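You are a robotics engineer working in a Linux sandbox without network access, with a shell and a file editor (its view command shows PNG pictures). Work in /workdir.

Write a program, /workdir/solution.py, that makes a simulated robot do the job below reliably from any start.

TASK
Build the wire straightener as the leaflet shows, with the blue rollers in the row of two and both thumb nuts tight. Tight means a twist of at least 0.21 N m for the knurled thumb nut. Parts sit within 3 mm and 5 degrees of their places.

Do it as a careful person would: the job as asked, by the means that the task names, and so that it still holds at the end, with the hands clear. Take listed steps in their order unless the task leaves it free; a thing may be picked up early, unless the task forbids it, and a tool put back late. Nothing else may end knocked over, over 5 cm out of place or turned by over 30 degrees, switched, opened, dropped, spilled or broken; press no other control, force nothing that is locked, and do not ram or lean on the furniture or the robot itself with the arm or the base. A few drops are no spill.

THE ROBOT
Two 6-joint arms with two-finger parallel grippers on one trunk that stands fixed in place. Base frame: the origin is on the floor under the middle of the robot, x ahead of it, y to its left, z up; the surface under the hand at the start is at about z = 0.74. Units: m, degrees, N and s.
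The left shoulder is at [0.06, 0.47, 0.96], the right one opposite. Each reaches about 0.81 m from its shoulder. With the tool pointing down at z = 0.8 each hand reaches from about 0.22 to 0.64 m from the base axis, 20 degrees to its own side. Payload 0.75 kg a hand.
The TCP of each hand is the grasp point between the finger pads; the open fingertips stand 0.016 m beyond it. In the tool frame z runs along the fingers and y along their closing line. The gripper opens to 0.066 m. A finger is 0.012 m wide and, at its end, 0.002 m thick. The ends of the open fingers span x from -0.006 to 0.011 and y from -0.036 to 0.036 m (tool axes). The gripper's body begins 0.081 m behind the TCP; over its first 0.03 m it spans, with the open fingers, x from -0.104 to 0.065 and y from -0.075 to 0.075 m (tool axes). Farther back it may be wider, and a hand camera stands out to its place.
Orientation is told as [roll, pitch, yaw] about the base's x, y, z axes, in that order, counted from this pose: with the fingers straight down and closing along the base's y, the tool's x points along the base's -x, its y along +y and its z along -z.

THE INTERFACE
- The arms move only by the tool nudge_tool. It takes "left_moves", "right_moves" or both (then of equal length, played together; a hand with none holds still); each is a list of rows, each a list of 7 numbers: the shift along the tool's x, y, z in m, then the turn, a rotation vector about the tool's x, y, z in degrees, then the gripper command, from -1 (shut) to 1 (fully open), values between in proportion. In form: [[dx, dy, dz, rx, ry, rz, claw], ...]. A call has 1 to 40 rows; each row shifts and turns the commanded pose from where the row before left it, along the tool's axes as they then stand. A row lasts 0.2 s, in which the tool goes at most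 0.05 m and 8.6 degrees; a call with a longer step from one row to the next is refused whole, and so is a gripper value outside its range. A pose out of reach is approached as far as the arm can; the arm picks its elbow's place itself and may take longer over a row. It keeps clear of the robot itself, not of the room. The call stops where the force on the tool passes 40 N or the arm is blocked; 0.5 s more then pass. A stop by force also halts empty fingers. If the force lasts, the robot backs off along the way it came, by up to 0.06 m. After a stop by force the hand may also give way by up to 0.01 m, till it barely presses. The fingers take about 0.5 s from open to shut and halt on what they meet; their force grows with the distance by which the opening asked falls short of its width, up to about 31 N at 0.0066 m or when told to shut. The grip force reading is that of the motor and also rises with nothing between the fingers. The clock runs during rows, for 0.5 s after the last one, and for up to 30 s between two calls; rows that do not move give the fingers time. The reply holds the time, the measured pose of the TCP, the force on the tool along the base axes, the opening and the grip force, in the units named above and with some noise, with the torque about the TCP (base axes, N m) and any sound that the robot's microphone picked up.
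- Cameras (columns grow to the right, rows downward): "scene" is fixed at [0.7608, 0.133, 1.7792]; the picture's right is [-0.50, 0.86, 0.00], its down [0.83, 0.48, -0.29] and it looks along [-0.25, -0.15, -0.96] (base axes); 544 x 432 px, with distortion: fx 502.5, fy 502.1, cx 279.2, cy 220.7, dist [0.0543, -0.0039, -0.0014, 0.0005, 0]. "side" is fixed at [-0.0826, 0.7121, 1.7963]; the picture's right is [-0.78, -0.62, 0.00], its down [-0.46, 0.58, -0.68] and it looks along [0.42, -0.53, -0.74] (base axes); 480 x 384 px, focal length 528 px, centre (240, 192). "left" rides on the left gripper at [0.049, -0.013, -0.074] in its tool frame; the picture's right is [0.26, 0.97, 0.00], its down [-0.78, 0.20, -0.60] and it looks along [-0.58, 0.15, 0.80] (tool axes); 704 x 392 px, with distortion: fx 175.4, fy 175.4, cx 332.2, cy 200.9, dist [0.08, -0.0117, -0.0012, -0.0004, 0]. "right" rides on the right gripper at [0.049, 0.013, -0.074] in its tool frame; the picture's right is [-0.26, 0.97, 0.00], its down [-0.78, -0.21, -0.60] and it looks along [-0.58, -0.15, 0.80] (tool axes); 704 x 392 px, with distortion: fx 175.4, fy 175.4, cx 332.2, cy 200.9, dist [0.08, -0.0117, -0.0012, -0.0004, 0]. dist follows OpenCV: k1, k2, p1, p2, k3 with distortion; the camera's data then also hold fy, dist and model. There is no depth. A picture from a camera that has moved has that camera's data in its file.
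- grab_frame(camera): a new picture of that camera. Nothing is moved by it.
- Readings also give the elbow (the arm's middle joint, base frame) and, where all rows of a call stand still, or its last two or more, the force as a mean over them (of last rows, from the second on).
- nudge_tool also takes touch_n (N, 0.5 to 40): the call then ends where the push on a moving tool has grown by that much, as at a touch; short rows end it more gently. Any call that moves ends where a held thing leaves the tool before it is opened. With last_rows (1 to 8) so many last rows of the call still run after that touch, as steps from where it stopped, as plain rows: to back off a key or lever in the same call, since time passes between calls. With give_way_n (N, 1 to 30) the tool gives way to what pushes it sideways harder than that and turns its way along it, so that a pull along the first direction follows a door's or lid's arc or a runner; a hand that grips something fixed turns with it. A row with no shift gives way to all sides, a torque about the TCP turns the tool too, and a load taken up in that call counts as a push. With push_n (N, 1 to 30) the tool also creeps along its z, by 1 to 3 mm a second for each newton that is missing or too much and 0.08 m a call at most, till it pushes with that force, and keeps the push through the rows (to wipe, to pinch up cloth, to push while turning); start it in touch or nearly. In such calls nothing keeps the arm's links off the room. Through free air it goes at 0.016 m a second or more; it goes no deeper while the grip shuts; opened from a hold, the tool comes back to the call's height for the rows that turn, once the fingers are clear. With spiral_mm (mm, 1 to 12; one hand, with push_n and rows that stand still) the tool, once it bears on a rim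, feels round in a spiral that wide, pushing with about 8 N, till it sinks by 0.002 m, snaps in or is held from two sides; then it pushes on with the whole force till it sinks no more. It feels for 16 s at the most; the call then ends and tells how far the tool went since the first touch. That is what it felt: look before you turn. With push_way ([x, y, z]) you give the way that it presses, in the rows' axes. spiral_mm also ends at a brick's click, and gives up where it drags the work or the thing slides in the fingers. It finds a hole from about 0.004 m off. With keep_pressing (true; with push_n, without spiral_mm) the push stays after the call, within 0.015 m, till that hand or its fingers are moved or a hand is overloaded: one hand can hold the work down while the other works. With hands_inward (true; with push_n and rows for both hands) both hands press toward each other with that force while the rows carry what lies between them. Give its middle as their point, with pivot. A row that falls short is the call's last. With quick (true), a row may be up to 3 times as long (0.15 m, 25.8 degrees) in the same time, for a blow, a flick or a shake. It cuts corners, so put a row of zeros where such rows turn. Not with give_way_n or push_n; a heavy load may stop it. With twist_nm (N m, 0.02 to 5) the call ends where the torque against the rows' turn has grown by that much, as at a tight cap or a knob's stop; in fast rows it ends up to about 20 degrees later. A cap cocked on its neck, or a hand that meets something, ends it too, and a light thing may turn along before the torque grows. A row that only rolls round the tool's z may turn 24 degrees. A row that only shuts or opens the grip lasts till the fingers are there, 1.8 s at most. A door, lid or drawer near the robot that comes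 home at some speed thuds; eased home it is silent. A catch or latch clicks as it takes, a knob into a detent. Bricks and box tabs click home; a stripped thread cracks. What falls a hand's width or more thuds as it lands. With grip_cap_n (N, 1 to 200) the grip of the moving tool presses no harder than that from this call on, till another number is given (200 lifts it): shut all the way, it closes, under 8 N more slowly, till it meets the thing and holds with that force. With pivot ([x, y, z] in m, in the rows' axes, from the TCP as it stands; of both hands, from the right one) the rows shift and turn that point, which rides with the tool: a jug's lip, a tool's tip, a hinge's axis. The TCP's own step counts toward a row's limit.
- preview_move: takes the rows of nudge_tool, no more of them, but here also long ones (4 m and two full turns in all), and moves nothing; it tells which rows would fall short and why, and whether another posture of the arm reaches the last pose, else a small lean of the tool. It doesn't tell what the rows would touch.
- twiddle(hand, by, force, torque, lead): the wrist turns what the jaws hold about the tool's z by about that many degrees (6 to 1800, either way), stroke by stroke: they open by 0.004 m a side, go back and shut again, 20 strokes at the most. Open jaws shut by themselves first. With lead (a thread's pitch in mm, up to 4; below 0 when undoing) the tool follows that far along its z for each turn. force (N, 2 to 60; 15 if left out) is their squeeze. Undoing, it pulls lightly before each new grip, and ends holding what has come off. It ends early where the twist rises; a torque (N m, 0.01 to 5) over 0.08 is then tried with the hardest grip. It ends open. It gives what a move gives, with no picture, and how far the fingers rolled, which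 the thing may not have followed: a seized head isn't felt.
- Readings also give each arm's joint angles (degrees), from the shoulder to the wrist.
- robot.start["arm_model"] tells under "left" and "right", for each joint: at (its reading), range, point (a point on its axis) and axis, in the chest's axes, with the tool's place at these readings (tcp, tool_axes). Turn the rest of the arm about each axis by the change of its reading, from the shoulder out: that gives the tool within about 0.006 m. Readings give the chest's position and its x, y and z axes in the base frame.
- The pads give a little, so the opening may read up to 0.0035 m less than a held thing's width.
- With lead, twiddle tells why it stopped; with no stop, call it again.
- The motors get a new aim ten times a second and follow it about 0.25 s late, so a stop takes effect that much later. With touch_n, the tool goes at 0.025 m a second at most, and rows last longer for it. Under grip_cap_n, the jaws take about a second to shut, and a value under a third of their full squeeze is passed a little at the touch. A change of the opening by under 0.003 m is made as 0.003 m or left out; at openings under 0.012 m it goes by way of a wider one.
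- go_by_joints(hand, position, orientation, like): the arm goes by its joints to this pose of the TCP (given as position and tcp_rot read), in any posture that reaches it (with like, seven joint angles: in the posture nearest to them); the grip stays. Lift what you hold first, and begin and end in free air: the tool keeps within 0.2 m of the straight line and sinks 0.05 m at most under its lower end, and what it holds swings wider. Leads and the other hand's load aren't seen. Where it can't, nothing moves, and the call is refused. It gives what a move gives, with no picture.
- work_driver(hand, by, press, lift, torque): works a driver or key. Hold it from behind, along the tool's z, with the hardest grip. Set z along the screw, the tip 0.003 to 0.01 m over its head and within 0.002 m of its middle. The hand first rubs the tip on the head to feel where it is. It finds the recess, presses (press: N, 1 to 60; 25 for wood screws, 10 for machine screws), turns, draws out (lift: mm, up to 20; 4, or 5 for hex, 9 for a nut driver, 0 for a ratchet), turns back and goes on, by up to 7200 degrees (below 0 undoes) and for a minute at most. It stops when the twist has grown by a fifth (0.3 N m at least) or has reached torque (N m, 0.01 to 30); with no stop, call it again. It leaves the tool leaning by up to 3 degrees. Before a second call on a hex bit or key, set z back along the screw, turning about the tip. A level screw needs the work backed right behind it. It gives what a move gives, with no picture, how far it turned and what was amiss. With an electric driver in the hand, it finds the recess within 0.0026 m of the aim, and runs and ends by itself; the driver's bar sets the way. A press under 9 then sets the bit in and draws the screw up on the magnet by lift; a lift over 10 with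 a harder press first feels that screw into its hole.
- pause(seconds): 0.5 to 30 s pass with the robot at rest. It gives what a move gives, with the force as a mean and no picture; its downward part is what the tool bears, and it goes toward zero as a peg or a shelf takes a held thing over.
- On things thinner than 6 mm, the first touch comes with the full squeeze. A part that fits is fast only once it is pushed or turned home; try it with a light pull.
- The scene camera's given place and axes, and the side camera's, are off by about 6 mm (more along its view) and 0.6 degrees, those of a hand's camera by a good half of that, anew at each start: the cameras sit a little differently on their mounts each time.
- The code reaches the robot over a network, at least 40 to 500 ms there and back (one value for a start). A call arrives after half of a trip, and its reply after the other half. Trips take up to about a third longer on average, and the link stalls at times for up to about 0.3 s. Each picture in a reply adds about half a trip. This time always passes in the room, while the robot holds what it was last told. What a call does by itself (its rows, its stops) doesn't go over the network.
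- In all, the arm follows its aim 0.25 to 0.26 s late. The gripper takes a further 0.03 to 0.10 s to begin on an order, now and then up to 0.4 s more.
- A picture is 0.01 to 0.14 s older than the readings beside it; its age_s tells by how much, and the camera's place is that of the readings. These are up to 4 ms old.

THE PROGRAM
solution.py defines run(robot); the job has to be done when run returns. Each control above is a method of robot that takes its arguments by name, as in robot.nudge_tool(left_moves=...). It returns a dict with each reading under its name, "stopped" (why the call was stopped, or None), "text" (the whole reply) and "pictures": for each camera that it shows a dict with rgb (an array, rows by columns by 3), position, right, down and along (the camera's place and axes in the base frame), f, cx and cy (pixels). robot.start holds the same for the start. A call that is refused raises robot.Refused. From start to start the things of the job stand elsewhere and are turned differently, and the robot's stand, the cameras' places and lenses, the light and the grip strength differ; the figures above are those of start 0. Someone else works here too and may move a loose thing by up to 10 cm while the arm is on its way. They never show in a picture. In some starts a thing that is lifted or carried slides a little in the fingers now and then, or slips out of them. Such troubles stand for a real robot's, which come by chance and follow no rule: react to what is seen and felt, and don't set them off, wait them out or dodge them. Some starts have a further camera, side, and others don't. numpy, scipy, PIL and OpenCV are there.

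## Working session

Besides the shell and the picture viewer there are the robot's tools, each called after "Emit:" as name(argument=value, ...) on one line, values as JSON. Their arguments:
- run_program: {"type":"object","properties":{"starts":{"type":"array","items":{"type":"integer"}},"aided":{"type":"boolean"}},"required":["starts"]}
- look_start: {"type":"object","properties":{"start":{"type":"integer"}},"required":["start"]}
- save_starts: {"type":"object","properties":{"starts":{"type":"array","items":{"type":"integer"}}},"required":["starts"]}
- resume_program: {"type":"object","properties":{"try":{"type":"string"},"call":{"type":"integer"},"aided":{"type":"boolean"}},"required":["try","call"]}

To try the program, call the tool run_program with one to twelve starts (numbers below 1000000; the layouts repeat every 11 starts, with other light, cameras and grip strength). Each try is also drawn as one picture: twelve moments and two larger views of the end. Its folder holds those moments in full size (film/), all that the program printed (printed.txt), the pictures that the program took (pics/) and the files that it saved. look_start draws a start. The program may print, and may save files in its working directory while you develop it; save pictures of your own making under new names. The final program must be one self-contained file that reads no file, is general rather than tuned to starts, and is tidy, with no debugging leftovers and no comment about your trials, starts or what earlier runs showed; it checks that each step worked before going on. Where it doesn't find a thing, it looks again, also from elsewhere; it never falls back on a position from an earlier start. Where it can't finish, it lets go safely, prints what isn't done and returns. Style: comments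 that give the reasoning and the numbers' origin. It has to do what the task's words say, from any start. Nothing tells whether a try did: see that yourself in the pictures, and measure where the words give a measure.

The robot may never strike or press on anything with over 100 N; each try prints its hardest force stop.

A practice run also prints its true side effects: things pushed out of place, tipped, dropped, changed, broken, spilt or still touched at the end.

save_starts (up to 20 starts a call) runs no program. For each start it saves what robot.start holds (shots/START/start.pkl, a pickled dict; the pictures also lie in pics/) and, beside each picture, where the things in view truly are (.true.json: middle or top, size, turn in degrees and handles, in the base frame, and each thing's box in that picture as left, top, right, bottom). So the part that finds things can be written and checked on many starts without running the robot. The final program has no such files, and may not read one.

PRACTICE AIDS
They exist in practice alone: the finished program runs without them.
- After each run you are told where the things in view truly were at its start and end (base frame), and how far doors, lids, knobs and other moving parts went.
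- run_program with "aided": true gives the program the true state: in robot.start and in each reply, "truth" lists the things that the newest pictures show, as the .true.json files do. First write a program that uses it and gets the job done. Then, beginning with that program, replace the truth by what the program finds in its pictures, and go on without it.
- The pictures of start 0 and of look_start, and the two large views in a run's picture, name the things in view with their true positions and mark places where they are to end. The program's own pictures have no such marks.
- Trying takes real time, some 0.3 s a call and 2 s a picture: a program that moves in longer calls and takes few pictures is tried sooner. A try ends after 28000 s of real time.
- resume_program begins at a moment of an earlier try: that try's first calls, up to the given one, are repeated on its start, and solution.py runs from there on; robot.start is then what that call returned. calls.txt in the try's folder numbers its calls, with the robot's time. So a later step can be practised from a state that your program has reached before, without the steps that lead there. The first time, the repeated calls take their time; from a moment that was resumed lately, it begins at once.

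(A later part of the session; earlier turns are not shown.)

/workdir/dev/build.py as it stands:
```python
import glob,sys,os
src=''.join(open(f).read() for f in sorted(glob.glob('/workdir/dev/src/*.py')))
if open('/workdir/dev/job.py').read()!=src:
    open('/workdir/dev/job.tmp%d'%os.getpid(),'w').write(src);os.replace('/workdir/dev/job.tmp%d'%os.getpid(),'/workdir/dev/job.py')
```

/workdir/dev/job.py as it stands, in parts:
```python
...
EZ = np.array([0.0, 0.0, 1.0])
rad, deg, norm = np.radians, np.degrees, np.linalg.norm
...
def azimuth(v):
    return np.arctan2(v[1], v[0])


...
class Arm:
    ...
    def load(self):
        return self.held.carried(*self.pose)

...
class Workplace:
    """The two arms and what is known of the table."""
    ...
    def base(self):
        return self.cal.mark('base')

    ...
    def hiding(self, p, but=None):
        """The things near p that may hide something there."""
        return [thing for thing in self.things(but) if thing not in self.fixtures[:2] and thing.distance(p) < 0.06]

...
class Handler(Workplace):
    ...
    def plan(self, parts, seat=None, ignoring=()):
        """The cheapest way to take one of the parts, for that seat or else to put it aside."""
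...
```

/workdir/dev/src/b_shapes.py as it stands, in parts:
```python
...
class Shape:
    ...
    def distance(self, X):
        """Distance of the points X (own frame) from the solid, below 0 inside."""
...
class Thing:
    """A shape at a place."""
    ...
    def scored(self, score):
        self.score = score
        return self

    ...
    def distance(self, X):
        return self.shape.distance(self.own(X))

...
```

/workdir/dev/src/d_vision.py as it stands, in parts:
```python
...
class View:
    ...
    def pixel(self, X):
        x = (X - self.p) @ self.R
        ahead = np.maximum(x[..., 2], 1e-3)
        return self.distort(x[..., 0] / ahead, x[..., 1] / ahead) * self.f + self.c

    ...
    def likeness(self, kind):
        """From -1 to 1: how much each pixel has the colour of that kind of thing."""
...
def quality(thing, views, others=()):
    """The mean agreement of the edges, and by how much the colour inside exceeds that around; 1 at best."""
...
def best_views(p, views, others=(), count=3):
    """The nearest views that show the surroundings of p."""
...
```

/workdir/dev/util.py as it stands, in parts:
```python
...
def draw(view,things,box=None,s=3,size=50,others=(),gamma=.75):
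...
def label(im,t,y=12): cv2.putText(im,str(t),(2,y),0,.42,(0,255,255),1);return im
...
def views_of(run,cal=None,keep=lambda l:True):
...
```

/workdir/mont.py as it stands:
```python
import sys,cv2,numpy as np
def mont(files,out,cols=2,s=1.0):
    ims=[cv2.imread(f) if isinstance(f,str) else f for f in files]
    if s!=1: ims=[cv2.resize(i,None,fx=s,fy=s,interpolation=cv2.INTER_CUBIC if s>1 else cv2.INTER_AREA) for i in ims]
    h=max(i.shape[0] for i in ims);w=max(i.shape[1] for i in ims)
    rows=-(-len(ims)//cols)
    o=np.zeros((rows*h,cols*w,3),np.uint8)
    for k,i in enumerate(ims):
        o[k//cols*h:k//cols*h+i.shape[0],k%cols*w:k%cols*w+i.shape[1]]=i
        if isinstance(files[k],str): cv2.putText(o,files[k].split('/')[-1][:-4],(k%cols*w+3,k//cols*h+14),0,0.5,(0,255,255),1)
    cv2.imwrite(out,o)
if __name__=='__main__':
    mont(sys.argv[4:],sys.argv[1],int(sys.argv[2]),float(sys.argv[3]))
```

```bash
cd /workdir/runs; for s in 81 82 91; do echo == $s; grep -v ' sight \| part \|towing\|== cp' 030_start$s/notes.txt | awk '/plan plate/{f=1} f' | head -32 | cut -c1-170; done; ls 030_start81 | head -20; ls 030_start81/film
```

```text
== 81
520 t896 plan plate [ 608.7 -293.9  772. ] 1.75 True 0.42 right 12.00 True
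522 t902 again plate [ 611.2 -292.2  771.4] [ 2.6  1.6 -0.6] 1.19 0.92 0.98
528 t911 gripped 52 [0.5 0.6 0.3]
   CHAOS 529 plate of 15 9 [ 389.4 -141.9  820. ]
529 t914 MISS the top plate slipped out of the fingers [ 389.4 -141.9  820. ]
535 t923 plate [ 474.7 -169.4  763.3] 0.58 1.92
549 t935 again plate [ 474.8 -169.1  763.3] [ 0.1  0.3 -0. ] 0.43 0.94 0.97
549 t935 plan plate [ 474.7 -169.4  763.3] 0.58 True 1.20 right -0.00 True
551 t937 again plate [ 474.7 -169.5  763.7] [-0.  -0.1  0.4] 0.56 0.94 0.99
553 t941 gripped 52 [ 0.6 -1.  -0. ]
555 t944 hold 0.88 [-0.1 -0.1  1. ] [-0.4 -0.2 -0.3]
555 t944 hover [-0.6 -0.5 -2. ] 0.34
   CHAOS 556 plate of 8 5 [ 345.2 -109.8  814.9]
556 t947 MISS the top plate slipped out of the fingers [ 345.2 -109.8  814.9]
562 t956 plate [ 395.4 -159.1  767.5] 1.66 1.39
562 t956 plate [ 418.1 -128.9  745.4] 2.87 1.56
569 t964 seated plate [ 0.2 -0.1 18.9] 0.56 0.15 -0.12
576 t970 seated white [-0.4  0.8  0.1] 1.57 0.66 0.13
583 t978 seated white [-0.2  1.   0.3] 1.57 0.68 0.25
590 t985 seated white [-0.6  0.6  0.5] 1.38 0.68 0.23
597 t992 seated blue [0.5 0.2 0.2] 1.15 0.82 0.86
604 t999 seated blue [-0.3  0.9  0.2] 1.00 0.81 0.85
618 t1011 again plate [ 417.7 -129.3  745.4] [-0.4 -0.3  0.1] 1.82 0.68 0.83
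618 t1011 plan plate [ 418.1 -128.9  745.4] 2.87 True inf None None None
618 t1011 MISS the top plate is out of reach [ 418.1 -128.9  745.4]
632 t1022 again plate [ 417.6 -129.3  745. ] [-0.5 -0.3 -0.3] 1.23 0.69 0.79
632 t1022 plan plate [ 418.1 -128.9  745.4] 2.87 False inf None None None
636 t1027 plate [ 418.2 -129.1  745.6] 3.08 1.49
636 t1027 plate [ 418.2 -129.   745.6] 2.91 1.49
636 t1027 plate [ 418.2 -129.1  745.6] 3.02 1.49
642 t1037 plate [ 394.8 -159.8  767.4] 1.79 1.41
642 t1037 plate [ 418.1 -129.   745.6] 2.52 1.55
== 82
622 t1048 plan plate [ 660.8 -377.3  768. ] 1.63 True 9.57 right -0.00 False
624 t1052 again plate [ 657.8 -381.1  770.5] [-3.1 -3.8  2.5] 1.02 0.94 0.97
630 t1061 gripped 52 [ 0.6 -0.5  0.3]
632 t1068 hold 0.79 [-1.8  0.2  2.5] [-1.   0.5  0.4]
633 t1071 aside plate [ 369.3 -291.9  743. ] 0.89 -0.41 False
636 t1075 plan plate [ 369.3 -291.9  743. ] 0.00 False 1.71 right -0.00 True
640 t1082 plate [ 369.9 -291.8  745.5] 0.61 1.93
640 t1082 plan plate [ 369.9 -291.8  745.5] 0.61 True 1.28 right -0.00 True
642 t1086 again plate [ 369.8 -291.5  745.9] [-0.1  0.3  0.4] 0.84 0.94 0.98
645 t1091 gripped 52 [-0.2  0.3  1.7]
647 t1096 hold 0.90 [-0.8 -0.2  0.7] [-0.9 -0.   0.1]
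647 t1096 hover [-0.7 -2.8 -2.2] 0.82
   CHAOS 648 plate of 8 4 [ 383.  -113.6  814.8]
648 t1098 MISS the top plate slipped out of the fingers [ 383.  -113.6  814.8]
654 t1107 plate [ 393.2 -190.2  771.6] 3.92 1.41
654 t1107 plate [ 412.6 -176.3  746.4] 1.75 1.89
661 t1114 seated plate [-0.3 -0.3  0.4] 1.37 0.17 -0.10
668 t1121 seated white [-0.1 -0.2 -0.1] 2.08 0.70 0.22
675 t1128 seated white [-0.2 -0.1 -0.2] 1.56 0.71 0.28
682 t1135 seated white [ 0.2  0.4 -0.2] 1.75 0.72 0.26
689 t1142 seated blue [ 0.2  0.4 -0.3] 1.73 0.83 0.85
696 t1149 seated blue [-0.4  0.7  0. ] 1.27 0.84 0.85
710 t1161 again plate [ 412.7 -175.9  746.4] [0.1 0.3 0.1] 1.22 0.94 0.97
710 t1161 plan plate [ 412.6 -176.3  746.4] 1.75 True inf None None None
710 t1161 MISS the top plate is out of reach [ 412.6 -176.3  746.4]
724 t1172 again plate [ 412.9 -176.2  744.8] [ 0.3  0.1 -1.5] 1.14 0.94 0.96
724 t1172 plan plate [ 412.6 -176.3  746.4] 1.75 False inf None None None
728 t1177 plate [ 412.8 -175.9  745.8] 1.90 1.87
728 t1177 plan plate [ 412.8 -175.9  745.8] 1.90 True inf None None None
728 t1177 MISS the top plate is out of reach [ 412.8 -175.9  745.8]
742 t1190 again plate [ 412.9 -176.3  745.1] [ 0.2 -0.4 -0.8] 1.56 0.94 0.96
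742 t1190 plan plate [ 412.8 -175.9  745.8] 1.90 False inf None None None
== 91
637 t1056 plan plate [ 601.5 -322.2  769.9] 1.36 True 0.26 right -0.00 True
639 t1060 again plate [ 603.4 -324.3  771.9] [ 1.8 -2.2  2. ] 0.84 0.93 0.98
645 t1068 gripped 52 [-1.1 -1.2 -0.8]
647 t1073 hold 0.90 [-1.   0.   2.3] [-0.2  0.1  0.1]
647 t1073 hover [ 2.1 -0.7 -3.2] 0.51
   CHAOS 653 plate hook -3.4 0 [ 369.1 -111.3  804.7]
653 t1081 MISS the top plate slipped out of the fingers [ 369.1 -111.3  804.7]
659 t1092 plate [361.6 -51.1 762.5] 4.47 1.55
666 t1099 seated plate [-0.5  0.6 17.6] 0.12 0.17 -0.12
673 t1106 seated white [ 0.4 -0.2  0.1] 1.86 0.69 0.05
680 t1112 seated white [-0.1 -0.1 -0.2] 1.91 0.69 0.29
687 t1120 seated white [-0.2 -0.1  0.1] 1.86 0.69 0.24
694 t1127 seated blue [0.5 0.  0.3] 0.82 0.84 0.84
701 t1134 seated blue [ 0.1 -0.6 -0.1] 0.80 0.84 0.85
715 t1146 again plate [368.1 -48.4 755.8] [ 6.5  2.7 -6.7] 5.17 0.68 0.82
715 t1146 plan plate [361.6 -51.1 762.5] 4.47 True 4.87 right -0.00 True
717 t1149 again plate [354.9 -50.1 765.8] [-6.7  1.   3.3] 5.01 0.68 0.80
717 t1149 plan plate [354.9 -50.1 765.8] 5.01 True 1.86 right 12.00 True
719 t1151 again plate [352.8 -50.2 766.2] [-2.1 -0.1  0.4] 4.90 0.66 0.82
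723 t1157 gripped 0.00 [-0.2  0.6 -0.9]
724 t1159 MISS the fingers missed the top plate [352.8 -50.2 766.2]
738 t1171 again plate [360.6 -48.5 765.5] [ 7.8  1.7 -0.7] 4.64 0.60 0.79
738 t1171 plan plate [352.8 -50.2 766.2] 4.90 False 1.12 right 12.00 True
742 t1176 plate [363.7 -50.8 761.5] 6.01 1.55
742 t1176 plan plate [363.7 -50.8 761.5] 6.01 True 11.11 right -0.00 False
744 t1180 again plate [363.1 -45.4 757.2] [-0.6  5.4 -4.2] 4.85 0.71 0.88
744 t1180 plan plate [363.1 -45.4 757.2] 4.85 True 17.60 right -12.00 False
746 t1183 again plate [362.9 -44.1 755.4] [-0.2  1.3 -1.8] 5.35 0.71 0.86
746 t1183 plan plate [362.9 -44.1 755.4] 5.35 True 13.54 right -0.00 False
748 t1186 again plate [363.6 -44.4 756.8] [ 0.7 -0.3  1.4] 5.10 0.76 0.87
748 t1186 plan plate [363.6 -44.4 756.8] 5.10 True 17.58 right -0.00 False
750 t1189 again plate [362.8 -44.2 755.1] [-0.8  0.3 -1.7] 4.38 0.76 0.88
calls.txt
cp135.pkl
cp182.pkl
cp198.pkl
cp212.pkl
cp230.pkl
cp236.pkl
cp238.pkl
cp255.pkl
cp261.pkl
cp268.pkl
cp274.pkl
cp288.pkl
cp309.pkl
cp330.pkl
cp349.pkl
cp371.pkl
cp377.pkl
cp381.pkl
cp387.pkl
00_0s.png
01_32s.png
02_83s.png
03_154s.png
04_215s.png
05_282s.png
06_445s.png
07_615s.png
08_760s.png
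09_892s.png
10_1031s.png
11_1154s.png
```

```bash
cd /workdir/dev; cat > u4.py <<'E'
from util import *
ims=[]
for run,n0,n1 in (('030_start81',558,563),('030_start82',650,655),('030_start91',655,660)):
    V=views_of(run,keep=lambda l:n0<=l['n']<=n1)
    print(run,[v.n for v in V])
    ims.append(np.hstack([label(np.ascontiguousarray(v.rgb[...,::-1]),v.n) for v in V[-2:]]))
cv2.imwrite('/workdir/v/u4.png',cv2.resize(np.vstack(ims),None,fx=1.3,fy=1.3))
E
python3 u4.py; cat src/b_shapes.py | sed -n 100,207p
```

```text
030_start81 [560, 562, 563]
030_start82 [652, 654, 655]
030_start91 [657, 659, 660]
DECK = 0.758                        # the top of the two trays, and of the base
HOLES = np.array([(-.056, .015, 0), (0, .015, 0), (.056, .015, 0), (-.028, -.015, 0), (.028, -.015, 0)])
POSTS = np.array([(-.094, 0, 0), (.094, 0, 0)])
PLATE_ON_BATTENS = 0.7703
SHOULDER_OF_POST, TOP_OF_POST = 0.0245, 0.0415
ROLLER = turned([(5.3, 35.6), (5, 28), (5.3, 35.6)], bore=16)
SHAPES = {
    'axle': turned([(11.8, 10), (3.8, 17.7), (19.8, 12), (8.6, 6.6)]),
    'bush': turned([(2.6, 21.3), (16.6, 15.7)], bore=12.4),
    'white': ROLLER,
    'blue': ROLLER,
    'nut': turned([(5.9, 15.8), (8.7, 27.6)], bore=8.5),
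    'plate': Shape(boxes=[(.108, .026, -.003, .003)], step=0.003,
                   holes=[(x, y, -.003, .003, .005) for x, y, _ in np.r_[HOLES, POSTS]]),
    'base': Shape([(x, y, *size) for x, y, _ in POSTS
                   for size in ((0, SHOULDER_OF_POST, .0075), (SHOULDER_OF_POST, TOP_OF_POST, .004))],
                  [(.108, .038, TABLE - DECK, 0)], [(x, y, TABLE - DECK, 0, .006) for x, y, _ in HOLES],
                  step=0.003, top_only=True),
    # The fitted plate, told in the base's frame.
    'cover': Shape(boxes=[(.108, .026, SHOULDER_OF_POST, SHOULDER_OF_POST + .006)], step=0.003,
                   holes=[(x, y, SHOULDER_OF_POST, SHOULDER_OF_POST + .006, .005) for x, y, _ in HOLES]),
    'post': Shape([(0, 0, 0, SHOULDER_OF_POST, .0075), (0, 0, SHOULDER_OF_POST, TOP_OF_POST, .004)]),
    'tray': Shape(boxes=[(.1, .13, TABLE - DECK, 0)], step=0.006),
    'platform': Shape(boxes=[(.2, .7, -.2, 0)], step=0.1),
    'leaflet': Shape(boxes=[(.002, .21, 0, .3)], step=0.02),
}
NAME = {'axle': 'axle', 'bush': 'bush', 'white': 'white roller', 'blue': 'blue roller', 'plate': 'top plate', 'nut': 'thumb nut'}


class Thing:
    """A shape at a place."""

    def __init__(self, kind, p, R=np.eye(3), shape=None):
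        self.kind, self.p, self.R, self.shape = kind, np.array(p, float), R, shape or SHAPES[kind]
        self.score = 1.0                # how well pictures have borne it out
        self.sure = False               # needs no closer look

    def at(self, p, R):
        return Thing(self.kind, p, R, self.shape)

    def nudged(self, x):
        """Shifted by x[:3] and turned about its origin by x[3:], both along the base axes."""
        return self.at(self.p + x[:3], turn(x[3:]) @ self.R)

    def scored(self, score):
        self.score = score
        return self

    def flipped(self):
        return self.at(self.p, self.R @ rx(np.pi))

    def own(self, X):
        return (X - self.p) @ self.R

    def world(self, X):
        return X @ self.R.T + self.p

    def distance(self, X):
        return self.shape.distance(self.own(X))

    def near(self, X, margin):
        """Which of the points X lie within `margin` of the thing."""
        low, high = self.bounds
        near = ((X > low - margin) & (X < high + margin)).all(-1)
        near[near] = self.distance(X[near]) < margin
        return near

    def depth(self, eye, rays):
        return self.shape.depth(self.own(eye), rays @ self.R)

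    def inside(self, p, R):
        """The same thing, told in the frame p, R."""
        return self.at((self.p - p) @ R, R.T @ self.R)

    def carried(self, p, R):
        """The reverse of `inside`."""
        return self.at(p + R @ self.p, R @ self.R)

    @cached_property
    def bounds(self):
        skin = self.world(self.shape.skin)
        return skin.min(0), skin.max(0)

    @property
    def foot(self):
        return self.bounds[0][2]

    def raised(self, height):
        return self.at(self.p + height * EZ, self.R)

    def resting_on(self, level):
        return self.raised(level - self.foot)

    @property
    def upright(self):
        """Standing on one of its ends."""
        return abs(self.R[2, 2]) > 0.997

    @property
    def tilt(self):
        return angle_between(self.R[:, 2], EZ)


def overlap(a, b):
    """How deep the one thing reaches into the other; below 0, the gap between them."""
    return -b.distance(np.r_[a.world(a.shape.skin), [a.p]]).min()
```

View /workdir/v/u4.png

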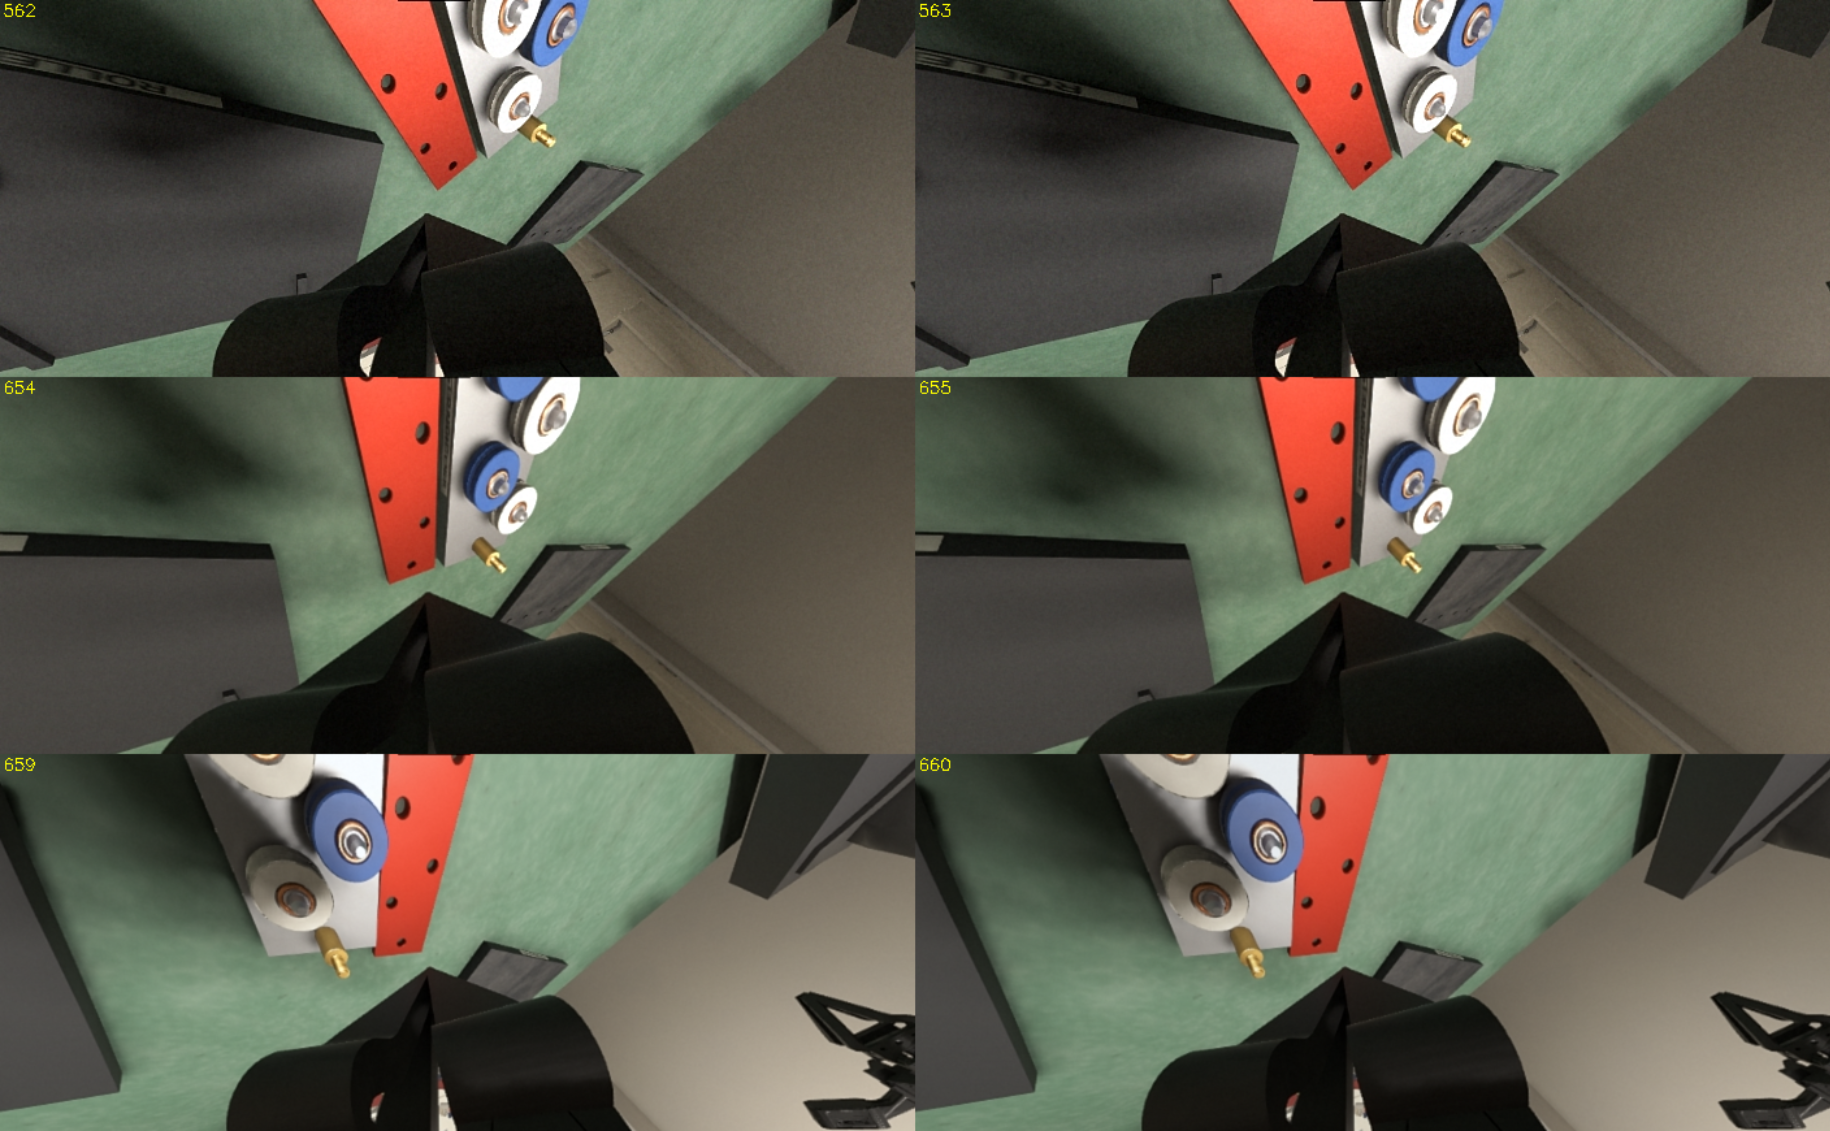

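```bash
cd /workdir/runs; grep -v ' sight \|towing\|== cp' 030_start80/notes.txt | awk 'NR>20' | grep -v ' part .* False' | sed -n 1,110p | cut -c1-150
```

```text
76 t126 part axle True [425.8 388.7 762. ] 0.37 1.34
76 t126 part axle True [587.6 392.3 762. ] 0.15 1.23
76 t126 part axle True [595.9  73.  744.6] 98 0.90
76 t126 part axle True [647.9 324.8 762. ] 0.07 1.08
76 t126 part axle True [650.7 271.6 762.1] 0.67 1.14
76 t126 part blue True [ 397.1 -214.6  747.9] 0.32 1.69
76 t126 part blue True [ 536.  -295.   766.2] 1.29 1.70
76 t126 part bush True [ 473.3 -359.2  767.6] 0.25 0.75
76 t126 part nut True [ 481.5 -422.4  765.3] 0.30 1.05
76 t126 part nut True [ 471.7 -361.9  765.4] 0.46 1.19
76 t126 part white True [ 534.3 -374.9  766.3] 1.55 1.62
76 t126 part white True [ 471.1 -294.6  766.1] 1.11 1.57
76 t126 part white True [ 459.6 -168.6  748.2] 1.26 1.53
76 t126 tow 3.81 right [464.9 -32.2 758. ] [ 285. -155.  758.] [ 372.7 -121.1  758. ] -159 [0.4 0.7 0.1] []
102 t205 base 0.87 [ 367. -114.  758.] 20
123 t252 plan axle [650.7 271.6 762.1] 0.67 True 0.62 left 36 True
125 t256 again axle [649.6 272.6 762.6] [-1.1  1.   0.5] 0.71 0.62 0.71
131 t267 gripped 10.50 [ 0.7 -0.4  0.7]
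133 t273 hold 0.43 [ 0.5  0.1 -0.5] [-0.4  1.3  0.3]
133 t273 hover [-1.7 -0.5 -1.6] 1.42
138 t282 peck 12.00 [-0.6  0.3 14.8] [0.3 0.1 0.5]
139 t283 down [ 0.7 -0.7  0.2]
143 t288 seated axle [ 0.4 -0.3 -0.6] 1.23 0.53 0.31
143 t288 plan axle [647.9 324.8 762. ] 0.07 False 0.52 left 36 True
149 t300 part axle True [648.3 325.5 762.1] 0.77 1.37
149 t300 plan axle [648.3 325.5 762.1] 0.77 True 0.54 left 36 True
151 t304 again axle [648.  325.4 762.3] [-0.2 -0.1  0.3] 0.88 0.59 0.77
153 t309 gripped 10.50 [ 0.1  0.  -0.7]
155 t315 hold 0.52 [-0.6  0.1 -0.9] [-1.  -0.   0.7]
155 t315 hover [-1.  -2.  -2.7] 1.28
160 t324 peck 12.00 [ 0.8  1.8 14.9] [ 0.6 -0.4  1.5]
161 t326 down [ 0.8 -0.6  0.3]
165 t331 seated axle [ 0.1 -0.4 -0.6] 1.01 0.52 0.32
165 t331 plan axle [587.6 392.3 762. ] 0.15 True 0.53 left 36 True
167 t336 again axle [586.9 393.8 762.2] [-0.7  1.5  0.2] 0.03 0.64 0.35
169 t341 gripped 10.50 [-1.  -0.5  0.1]
171 t348 hold 0.59 [-0.7  0.1 -0.5] [-0.4 -1.2  0.3]
171 t348 hover [-0.8 -0.4  0.7] 1.36
   CHAOS 172 axle of 4 3 [ 323.5 -150.7  784.3]
172 t350 MISS the axle slipped out of the fingers [ 323.5 -150.7  784.3]
180 t366 seated axle [ 0.3 -0.2  0.3] 0.34 0.08 0.33
194 t383 again blue [ 401.9 -213.6  748.2] [4.7 1.  0.3] 0.23 0.88 0.76
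194 t383 part axle True [ 322.2 -191.9  742.9] 100 0.78
194 t383 plan axle [425.8 388.7 762. ] 0.37 True 0.63 left 36 True
197 t394 again axle [425.9 389.7 761.7] [ 0.1  1.  -0.4] 0.20 0.58 0.30
202 t403 gripped 10.50 [-0.2  0.2  0.4]
204 t410 hold 0.56 [-0.   0.4 -0.7] [-0.4 -0.1  0.3]
204 t410 hover [-1.   2.5 -2.5] 0.74
206 t415 peck 12.00 [ 0.5 -0.4 14.9] [ 1.1 -1.6  3.7]
207 t416 down [ 1.  -2.1 -0.1]
211 t422 seated axle [-0.1 -0.1 -0.7] 1.04 0.52 0.24
211 t422 plan axle [595.9  73.  744.6] 98 False inf None None None
217 t433 part axle True [593.9  73.3 748. ] 99 1.12
217 t433 plan axle [593.9  73.3 748. ] 99 True 20 left 125 False
219 t438 again axle [596.6  69.9 746.9] [ 2.8 -3.4 -1.1] 99 0.50 0.59
219 t438 plan axle [596.6  69.9 746.9] 99 True 21 left -125 False
221 t446 again axle [595.6  70.6 746.5] [-1.1  0.7 -0.4] 98 0.35 0.68
221 t446 plan axle [ 322.2 -191.9  742.9] 100 False inf None None None
228 t462 part axle True [ 321.7 -191.4  747.9] 98 1.10
228 t462 plan axle [595.6  70.6 746.5] 98 True inf None None None
228 t462 MISS the axle is out of reach [595.6  70.6 746.5]
243 t487 again bush [647.8 151.5 750.7] [-1.   0.9  1. ] 0.20 0.40 0.39
243 t487 again bush [630.7 103.8 751.2] [ 1.1 -1.1  1.6] 0.36 0.70 0.73
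243 t487 again axle [594.7  72.4 747.3] [-0.9  1.8  0.9] 98 0.42 0.57
243 t487 part bush True [650.9 149.7 749.6] 0.27 0.75
243 t487 part bush True [610.7 102.4 764.7] 98 0.79
243 t487 plan axle [595.6  70.6 746.5] 98 False inf None None None
249 t503 part axle True [594.1  72.9 747.9] 99 1.11
249 t503 plan axle [ 321.7 -191.4  747.9] 98 False inf None None None
256 t520 part axle True [ 321.5 -191.5  748.1] 99 1.10
256 t520 plan axle [594.1  72.9 747.9] 99 True inf None None None
256 t520 plan bush [610.7 102.4 764.7] 98 False 18.42 left 115 False
263 t537 again bush [630.1 104.6 752. ] [ 0.5 -0.3  2.4] 0.48 0.81 0.89
263 t537 plan axle [594.1  72.9 747.9] 99 True 20 left 125 False
265 t541 again axle [596.8  69.6 747. ] [ 2.7 -3.2 -0.9] 99 0.53 0.61
265 t541 plan axle [596.8  69.6 747. ] 99 True 21 left -125 False
267 t550 again axle [595.6  70.4 746.6] [-1.2  0.8 -0.4] 98 0.35 0.67
273 t560 gripped 10.40 [-2.9 -0.9  2.6]
275 t566 hold 0.39 [-2.6  0.4  0.1] [ 0.4 -2.5 -0.5]
276 t569 aside axle [340.8 222.5 748. ] 101 -1.94 True
279 t574 plan axle [340.8 222.5 748. ] 99 True 2.63 left -47 True
281 t580 again axle [342.5 217.1 747.1] [ 1.7 -5.4 -0.9] 98 0.67 0.63
284 t585 gripped 10.50 [ 1.2 -0.7  0.5]
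287 t596 hold 0.51 [ 0.2  0.2 -0. ] [0. 0. 0.]
287 t596 hover [ 0.8  1.3 -0.6] 0.28
291 t604 peck 12.00 [ 0.5  0.3 15. ] [ 2.5 -2.2 10.3]
296 t612 peck 12.00 [-0.3  0.2 14.6] [ 2.1 -1.7  5. ]
297 t614 down [ 1.2 -1.2  0.4]
301 t620 seated axle [-0.4 -0.1  3.3] 1.00 0.53 0.69
301 t620 plan axle [ 321.5 -191.5  748.1] 99 True inf None None None
301 t620 MISS the axle is out of reach [ 321.5 -191.5  748.1]
316 t646 again blue [ 401.7 -214.   748.3] [4.6 0.6 0.4] 0.40 0.92 0.76
316 t646 again axle [ 321.9 -191.4  744.9] [ 0.4  0.1 -3.3] 96 0.36 0.60
316 t646 plan axle [ 321.5 -191.5  748.1] 99 False inf None None None
322 t660 part axle True [ 321.6 -191.5  748.2] 100 1.11
322 t660 plan axle [ 321.6 -191.5  748.2] 100 True inf None None None
322 t660 MISS the axle is out of reach [ 321.6 -191.5  748.2]
336 t680 again blue [ 401.7 -214.   748.4] [4.6 0.6 0.5] 0.33 0.93 0.77
336 t680 again axle [ 321.7 -191.7  745.8] [ 0.  -0.1 -2.4] 100 0.38 0.61
336 t680 plan axle [ 321.6 -191.5  748.2] 100 False inf None None None
342 t695 part axle True [ 321.8 -191.4  748. ] 99 1.09
342 t695 plan axle [ 321.8 -191.4  748. ] 99 True inf None None None
342 t695 MISS the axle is out of reach [ 321.8 -191.4  748. ]
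356 t714 again blue [ 401.9 -214.1  748.2] [4.7 0.5 0.3] 0.34 0.92 0.76
356 t714 again axle [ 321.7 -191.6  746.5] [-0.1 -0.2 -1.6] 100 0.38 0.63
356 t714 plan axle [ 321.8 -191.4  748. ] 99 False inf None None None
362 t728 part axle True [ 321.4 -191.5  748.1] 100 1.07
362 t728 plan axle [ 321.4 -191.5  748.1] 100 True inf None None None
362 t728 MISS the axle is out of reach [ 321.4 -191.5  748.1]
376 t746 again blue [ 402.1 -214.   747.8] [ 5.   0.5 -0.1] 0.36 0.92 0.77
```

```bash
cd /workdir/runs; grep -v ' sight \|towing\|== cp' 030_start84/notes.txt | awk '/plan nut/{f=1} f' | grep -v ' part .* False\|stroke' | sed -n 1,90p | cut -c1-150
```

```text
535 t882 plan nut [ 487.3 -427.1  765.3] 0.17 True 1.88 right -0.00 True
537 t885 again nut [ 487.1 -427.   766.3] [-0.2  0.1  0.9] 0.18 0.89 0.63
541 t891 gripped 27 [-0.5  0.6 -0.6]
543 t898 hold 0.81 [ 0.4 -0.1  1.2] [ 0.1  1.7 -0. ]
543 t898 hover [0.8 1.2 0.9] 1.47
549 t908 peck 11.00 [-0.5  0.2 14.9] [ 0.2  0.9 10.4]
550 t915 started [-0.2  0.9  9.2] [ 1.1 -0.1 11.6] 11.00 
554 t919 seated nut [ 0.2 -0.4  7.9] 0.30 0.91 0.86
556 t924 seated nut [0.4 0.3 8. ] 1.75 0.91 0.76
653 t1086 seated nut [-0.2 -0.2  2.2] 0.32 0.83 0.72
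653 t1086 plan nut [ 477.2 -367.5  765.4] 0.75 True 1.88 right -0.00 True
655 t1089 again nut [ 478.2 -366.7  765. ] [ 1.   0.8 -0.4] 0.74 0.95 0.62
658 t1094 gripped 27 [0.6 0.  0.5]
   CHAOS 659 nut of 24 21 [ 257.3 -171.2  818.9]
659 t1100 MISS the thumb nut slipped out of the fingers [ 257.3 -171.2  818.9]
680 t1121 seated nut [ 0.1 -0.   0.1] 0.16 0.13 0.04
704 t1148 part nut True [451.2 -72.7 810.6] 180 0.91
706 t1154 seated nut [-0.1 -0.2  1.1] 0.24 0.84 0.70
744 t1208 seated nut [-0.  -0.3  1.7] 0.18 0.85 0.72
744 t1208 plan nut [451.2 -72.7 810.6] 180 False 16.47 right 115 False
757 t1224 seated nut [-0.2  0.3  0.2] 0.10 0.11 0.04
781 t1251 part nut True [451.1 -73.4 810.6] 180 0.73
783 t1259 seated nut [ 0.3 -0.1  1. ] 0.47 0.86 0.75
827 t1320 seated nut [-0.2 -0.   1.1] 0.37 0.84 0.71
827 t1320 plan nut [451.1 -73.4 810.6] 180 False 16.52 right 115 False
840 t1337 seated nut [-0.1  0.2 -0.2] 0.09 0.11 0.04
864 t1364 part nut True [451.  -73.7 810.6] 180 0.75
866 t1372 seated nut [ 0.4 -0.2  0.9] 0.60 0.85 0.73
906 t1430 seated nut [-0.1 -0.2  1.2] 0.31 0.84 0.73
906 t1430 plan nut [451.  -73.7 810.6] 180 False 16.54 right 115 False
912 t1438 part nut True [449.5 -73.1 810.7] 180 0.86
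912 t1438 plan nut [449.5 -73.1 810.7] 180 True 16.55 right 115 False
914 t1446 again nut [448.6 -72.7 810.2] [-0.9  0.4 -0.4] 180 0.56 0.72
919 t1453 gripped 26 [ 0.8 -0.7 -0.8]
   !! 920 stopped in row 3 (right hand): the held thing left the tool; the commanded pose is now the measured one stopped in row 3 (right hand): the h
920 t1455 MISS the thumb nut slipped out of the fingers [449.7 -73.1 852.9]
934 t1470 part nut True [450.8 -73.  810.7] 180 1.07
934 t1470 plan nut [450.8 -73.  810.7] 180 False 16.48 right 115 False
947 t1488 seated nut [ 0.3 -0.  -0.2] 0.07 0.10 0.05
971 t1515 part nut True [450.8 -73.9 810.6] 180 0.71
973 t1524 seated nut [ 0.  -0.1  1.1] 0.10 0.84 0.72
1018 t1583 seated nut [-0.3 -0.3  1.1] 0.54 0.83 0.69
1018 t1583 plan nut [450.8 -73.9 810.6] 180 False 16.56 right 115 False
1031 t1600 seated nut [-0.2 -0.  -0.4] 0.06 0.11 0.04
1055 t1627 part nut True [450.5 -74.2 810.6] 180 0.73
1057 t1635 seated nut [ 0.3 -0.1  0.9] 0.38 0.86 0.75
1101 t1693 seated nut [ 0.3 -0.2  1.3] 0.40 0.85 0.76
1101 t1693 plan nut [450.5 -74.2 810.6] 180 False 16.59 right 115 False
1114 t1710 seated nut [ 0.2  0.  -0.2] 0.09 0.11 0.04
1138 t1736 part nut True [450.4 -74.  810.6] 180 0.73
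1140 t1743 seated nut [ 0.3 -0.1  1.1] 0.54 0.86 0.75
1184 t1801 seated nut [ 0.4 -0.3  1.1] 0.31 0.87 0.75
1184 t1801 plan nut [450.4 -74.  810.6] 180 False 16.57 right 115 False
1197 t1818 seated nut [-0.   0.1 -0.1] 0.08 0.11 0.04
1221 t1844 part nut True [450.4 -74.2 810.6] 180 0.70
1223 t1852 seated nut [ 0.2 -0.   1.2] 0.45 0.85 0.76
1264 t1907 seated nut [-0.  -0.1  1.4] 0.44 0.85 0.73
1264 t1907 plan nut [450.4 -74.2 810.6] 180 False 16.58 right 115 False
1270 t1915 part nut True [449.2 -73.3 810.7] 180 0.79
1270 t1915 plan nut [449.2 -73.3 810.7] 180 True 16.56 right 115 False
1272 t1923 again nut [448.1 -73.  810.1] [-1.1  0.3 -0.6] 180 0.55 0.72
1275 t1927 gripped 26 [ 1.2 -0.3 -1.2]
   !! 1276 stopped in row 4 (right hand): the held thing left the tool; the commanded pose is now the measured one stopped in row 4 (right hand): the 
1276 t1930 MISS the thumb nut slipped out of the fingers [449.5 -76.  859.3]
STOPPED 30 moves in a row brought no further part into its place Traceback (most recent call last):
  File "/workdir/dev/frozen/devjob.py", line 63, in devrun
    w.build()
    ~~~~~~~^^
  File "/workdir/dev/frozen/job.py", line 2009, in build
    raise Trouble('30 moves in a row brought no further part into its place')
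job.Trouble: 30 moves in a row brought no further part into its place
```

```bash
cd /workdir/runs/030_start84; ls | grep -v '^cp'; ls film; grep -n ' part nut' notes.txt | sed -n 1,40p | cut -c1-120
```

```text
calls.txt
end.pkl
film
film.png
log.pkl
moves.pkl
notes.txt
pics
printed.txt
solution.py
00_0s.png
01_43s.png
02_94s.png
03_184s.png
04_291s.png
05_458s.png
06_741s.png
07_872s.png
08_1074s.png
09_1326s.png
10_1635s.png
11_1950s.png
43:76 t104 part nut False [713.4 528.8 755.7] 116 -0.27
44:76 t104 part nut False [680.  537.4 747.3] 0.11 0.00
45:76 t104 part nut False [559.3  23.9 770.2] 87 0.46
46:76 t104 part nut False [569.4 529.2 755.4] 116 -0.27
47:76 t104 part nut False [349.1 530.8 753.3] 116 -0.27
48:76 t104 part nut False [708.3  83.3 751.3] 49 0.54
91:76 t104 part nut True [ 487.3 -427.1  765.3] 0.17 1.21
92:76 t104 part nut True [ 477.2 -367.5  765.4] 0.75 1.24
93:76 t104 part nut False [ 539.5 -399.7  772.5] 140 0.00
94:76 t104 part nut False [561.8  30.5 771.4] 84 -0.13
95:76 t104 part nut False [ 450.9 -231.8  771.9] 145 0.00
96:76 t104 part nut False [ 550.4 -166.2  748.9] 0.06 0.17
97:76 t104 part nut False [ 457.2 -311.6  772. ] 144 0.00
408:673 t1113 part nut False [ 256.6 -172.3  747.8] 4.01 0.00
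420:704 t1148 part nut False [ 255.6 -172.5  747.3] 0.21 0.00
421:704 t1148 part nut True [451.2 -72.7 810.6] 180 0.91
422:704 t1148 part nut False [ 543.  -513.9  754.5] 96 0.45
423:704 t1148 part nut False [ 446.9 -494.8  753.9] 83 0.45
424:704 t1148 part nut False [ 597.4 -551.1  754.8] 99 0.00
425:704 t1148 part nut False [469.5 -75.7 765.3] 0.07 0.00
426:704 t1148 part nut False [705.2  51.  754. ] 144 0.00
439:750 t1216 part nut False [451.4 -72.8 810.6] 180 1.05
451:781 t1251 part nut False [ 255.4 -172.3  747.3] 0.17 0.00
452:781 t1251 part nut True [451.1 -73.4 810.6] 180 0.73
453:781 t1251 part nut False [ 542.8 -515.9  754.7] 98 0.49
454:781 t1251 part nut False [ 446.8 -509.1  747.3] 0.02 0.00
455:781 t1251 part nut False [ 590.6 -551.5  755.2] 130 -0.27
456:781 t1251 part nut False [ 598.9 -563.7  754.5] 130 0.45
457:781 t1251 part nut False [ 412.8 -536.6  752.9] 55 -0.27
470:833 t1328 part nut False [451.4 -73.1 810.7] 180 0.75
482:864 t1364 part nut False [ 255.1 -172.3  747.3] 0.18 0.00
483:864 t1364 part nut True [451.  -73.7 810.6] 180 0.75
484:864 t1364 part nut False [ 540.8 -513.9  753.9] 85 0.00
485:864 t1364 part nut False [ 446.6 -509.6  747.3] 0.02 0.00
486:864 t1364 part nut False [ 591.8 -550.3  753.8] 90 0.00
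487:864 t1364 part nut False [ 601.2 -563.7  754.9] 131 0.43
488:864 t1364 part nut False [469.3 -75.8 765.3] 0.05 0.00
501:912 t1438 part nut True [449.5 -73.1 810.7] 180 0.86
510:934 t1470 part nut True [450.8 -73.  810.7] 180 1.07
513:940 t1479 part nut False [451.2 -73.  810.7] 180 0.64
```

View /workdir/runs/030_start84/film.png

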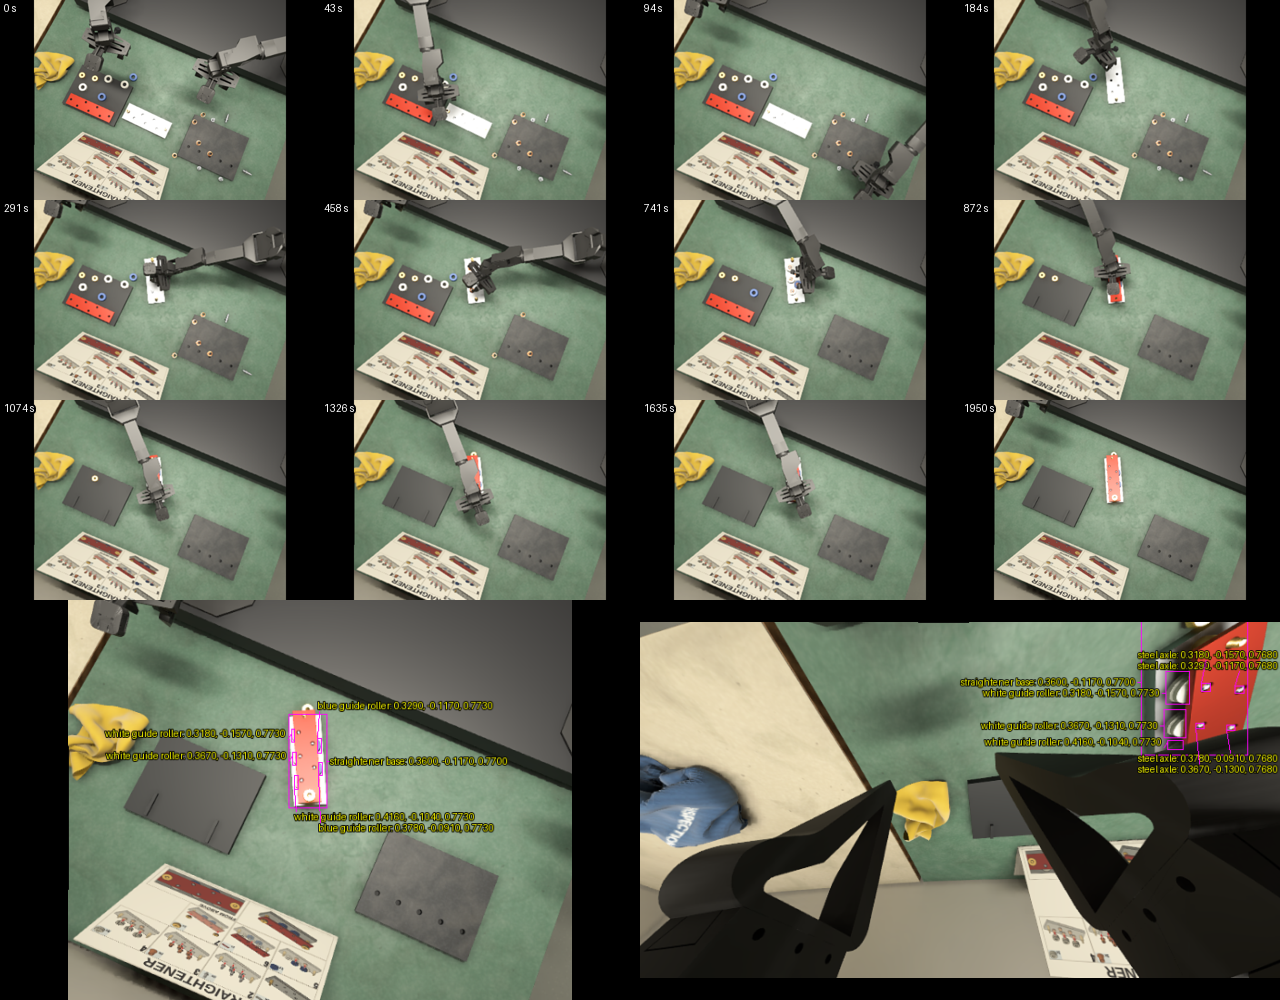

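```bash
cd /workdir/dev; ls ../runs/030_start84 | grep '^cp' | sort -t p -k2 -n | tr '\n' ' '; cat > u5.py <<'E'
from util import *
Workplace.note=lambda s,*a:print('   ',*map(devjob.fmt,a))
run='030_start84';w=load(f'/workdir/runs/{run}/cp659.pkl');w.robot=Off
V=views_of(run,w.cal,keep=lambda l:659<l['n']<705)
print([v.n for v in V],w.base.p,deg(azimuth(w.base.R[:,0])))
nut=Thing('nut',[.2556,-.1725,.7473])
others=w.hiding(nut.p)
for v in V: v.blanks=w.fixtures[1:]+w.posts
for group in ([v for v in V if v.n<675],[v for v in V if v.n>681]):
    near=best_views(nut.p+.011*EZ,group,others);print([(v.n,quality(nut,[v],others)) for v in near],quality(nut,near,others))
    ims=[np.vstack([label(draw(v,[nut],size=50,s=3,others=others),v.n),draw(type('V',(),dict(rgb=np.uint8(np.dstack([v.likeness('nut')*127+128]*3)),pixel=staticmethod(v.pixel)))(),[],box=tuple(np.r_[v.pixel(nut.p).astype(int)-50,v.pixel(nut.p).astype(int)+50]),s=3)]) for v in near]
    cv2.imwrite('/workdir/v/u5_%d.png'%near[0].n,np.hstack(ims));last=globals().setdefault('A',[]).append(np.hstack(ims))
cv2.imwrite('/workdir/v/u5.png',np.hstack(A))
print(w.plan([nut.scored(1)]).cost,w.base.distance(nut.p))
E
python3 u5.py
```

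```text
cp76.pkl cp123.pkl cp139.pkl cp154.pkl cp172.pkl cp178.pkl cp197.pkl cp203.pkl cp223.pkl cp249.pkl cp272.pkl cp298.pkl cp319.pkl cp344.pkl cp368.pkl cp390.pkl cp410.pkl cp434.pkl cp456.pkl cp475.pkl cp488.pkl cp494.pkl cp501.pkl cp515.pkl cp535.pkl cp554.pkl cp653.pkl cp659.pkl cp673.pkl cp704.pkl cp744.pkl cp750.pkl cp781.pkl cp827.pkl cp833.pkl cp864.pkl cp906.pkl cp912.pkl cp919.pkl cp920.pkl cp934.pkl cp940.pkl cp971.pkl cp1018.pkl cp1024.pkl cp1055.pkl cp1101.pkl cp1107.pkl cp1138.pkl cp1184.pkl cp1190.pkl cp1221.pkl cp1264.pkl cp1270.pkl cp1275.pkl cp1276.pkl [661, 663, 665, 667, 669, 671, 673, 674, 676, 678, 680, 682, 684, 686, 688, 690, 692, 694, 696, 698, 700, 702, 704] [ 0.4 -0.1  0.8] -150.02045184007918
[(661, (np.float64(0.9507528032405558), np.float64(0.26745568965226063))), (669, (np.float64(0.9442427683524744), np.float64(0.2114742218145394))), (671, (np.float64(0.8903965669415008), np.float64(-0.13775541391893162)))] (np.float64(0.9231809425307845), np.float64(0.1135744480587364))
[(698, (np.float64(0.8711218722929683), np.float64(0.12848889576154532)))] (np.float64(0.8711218722929683), np.float64(0.12848889576154532))
9.955591877991743 0.017453531597781582
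```

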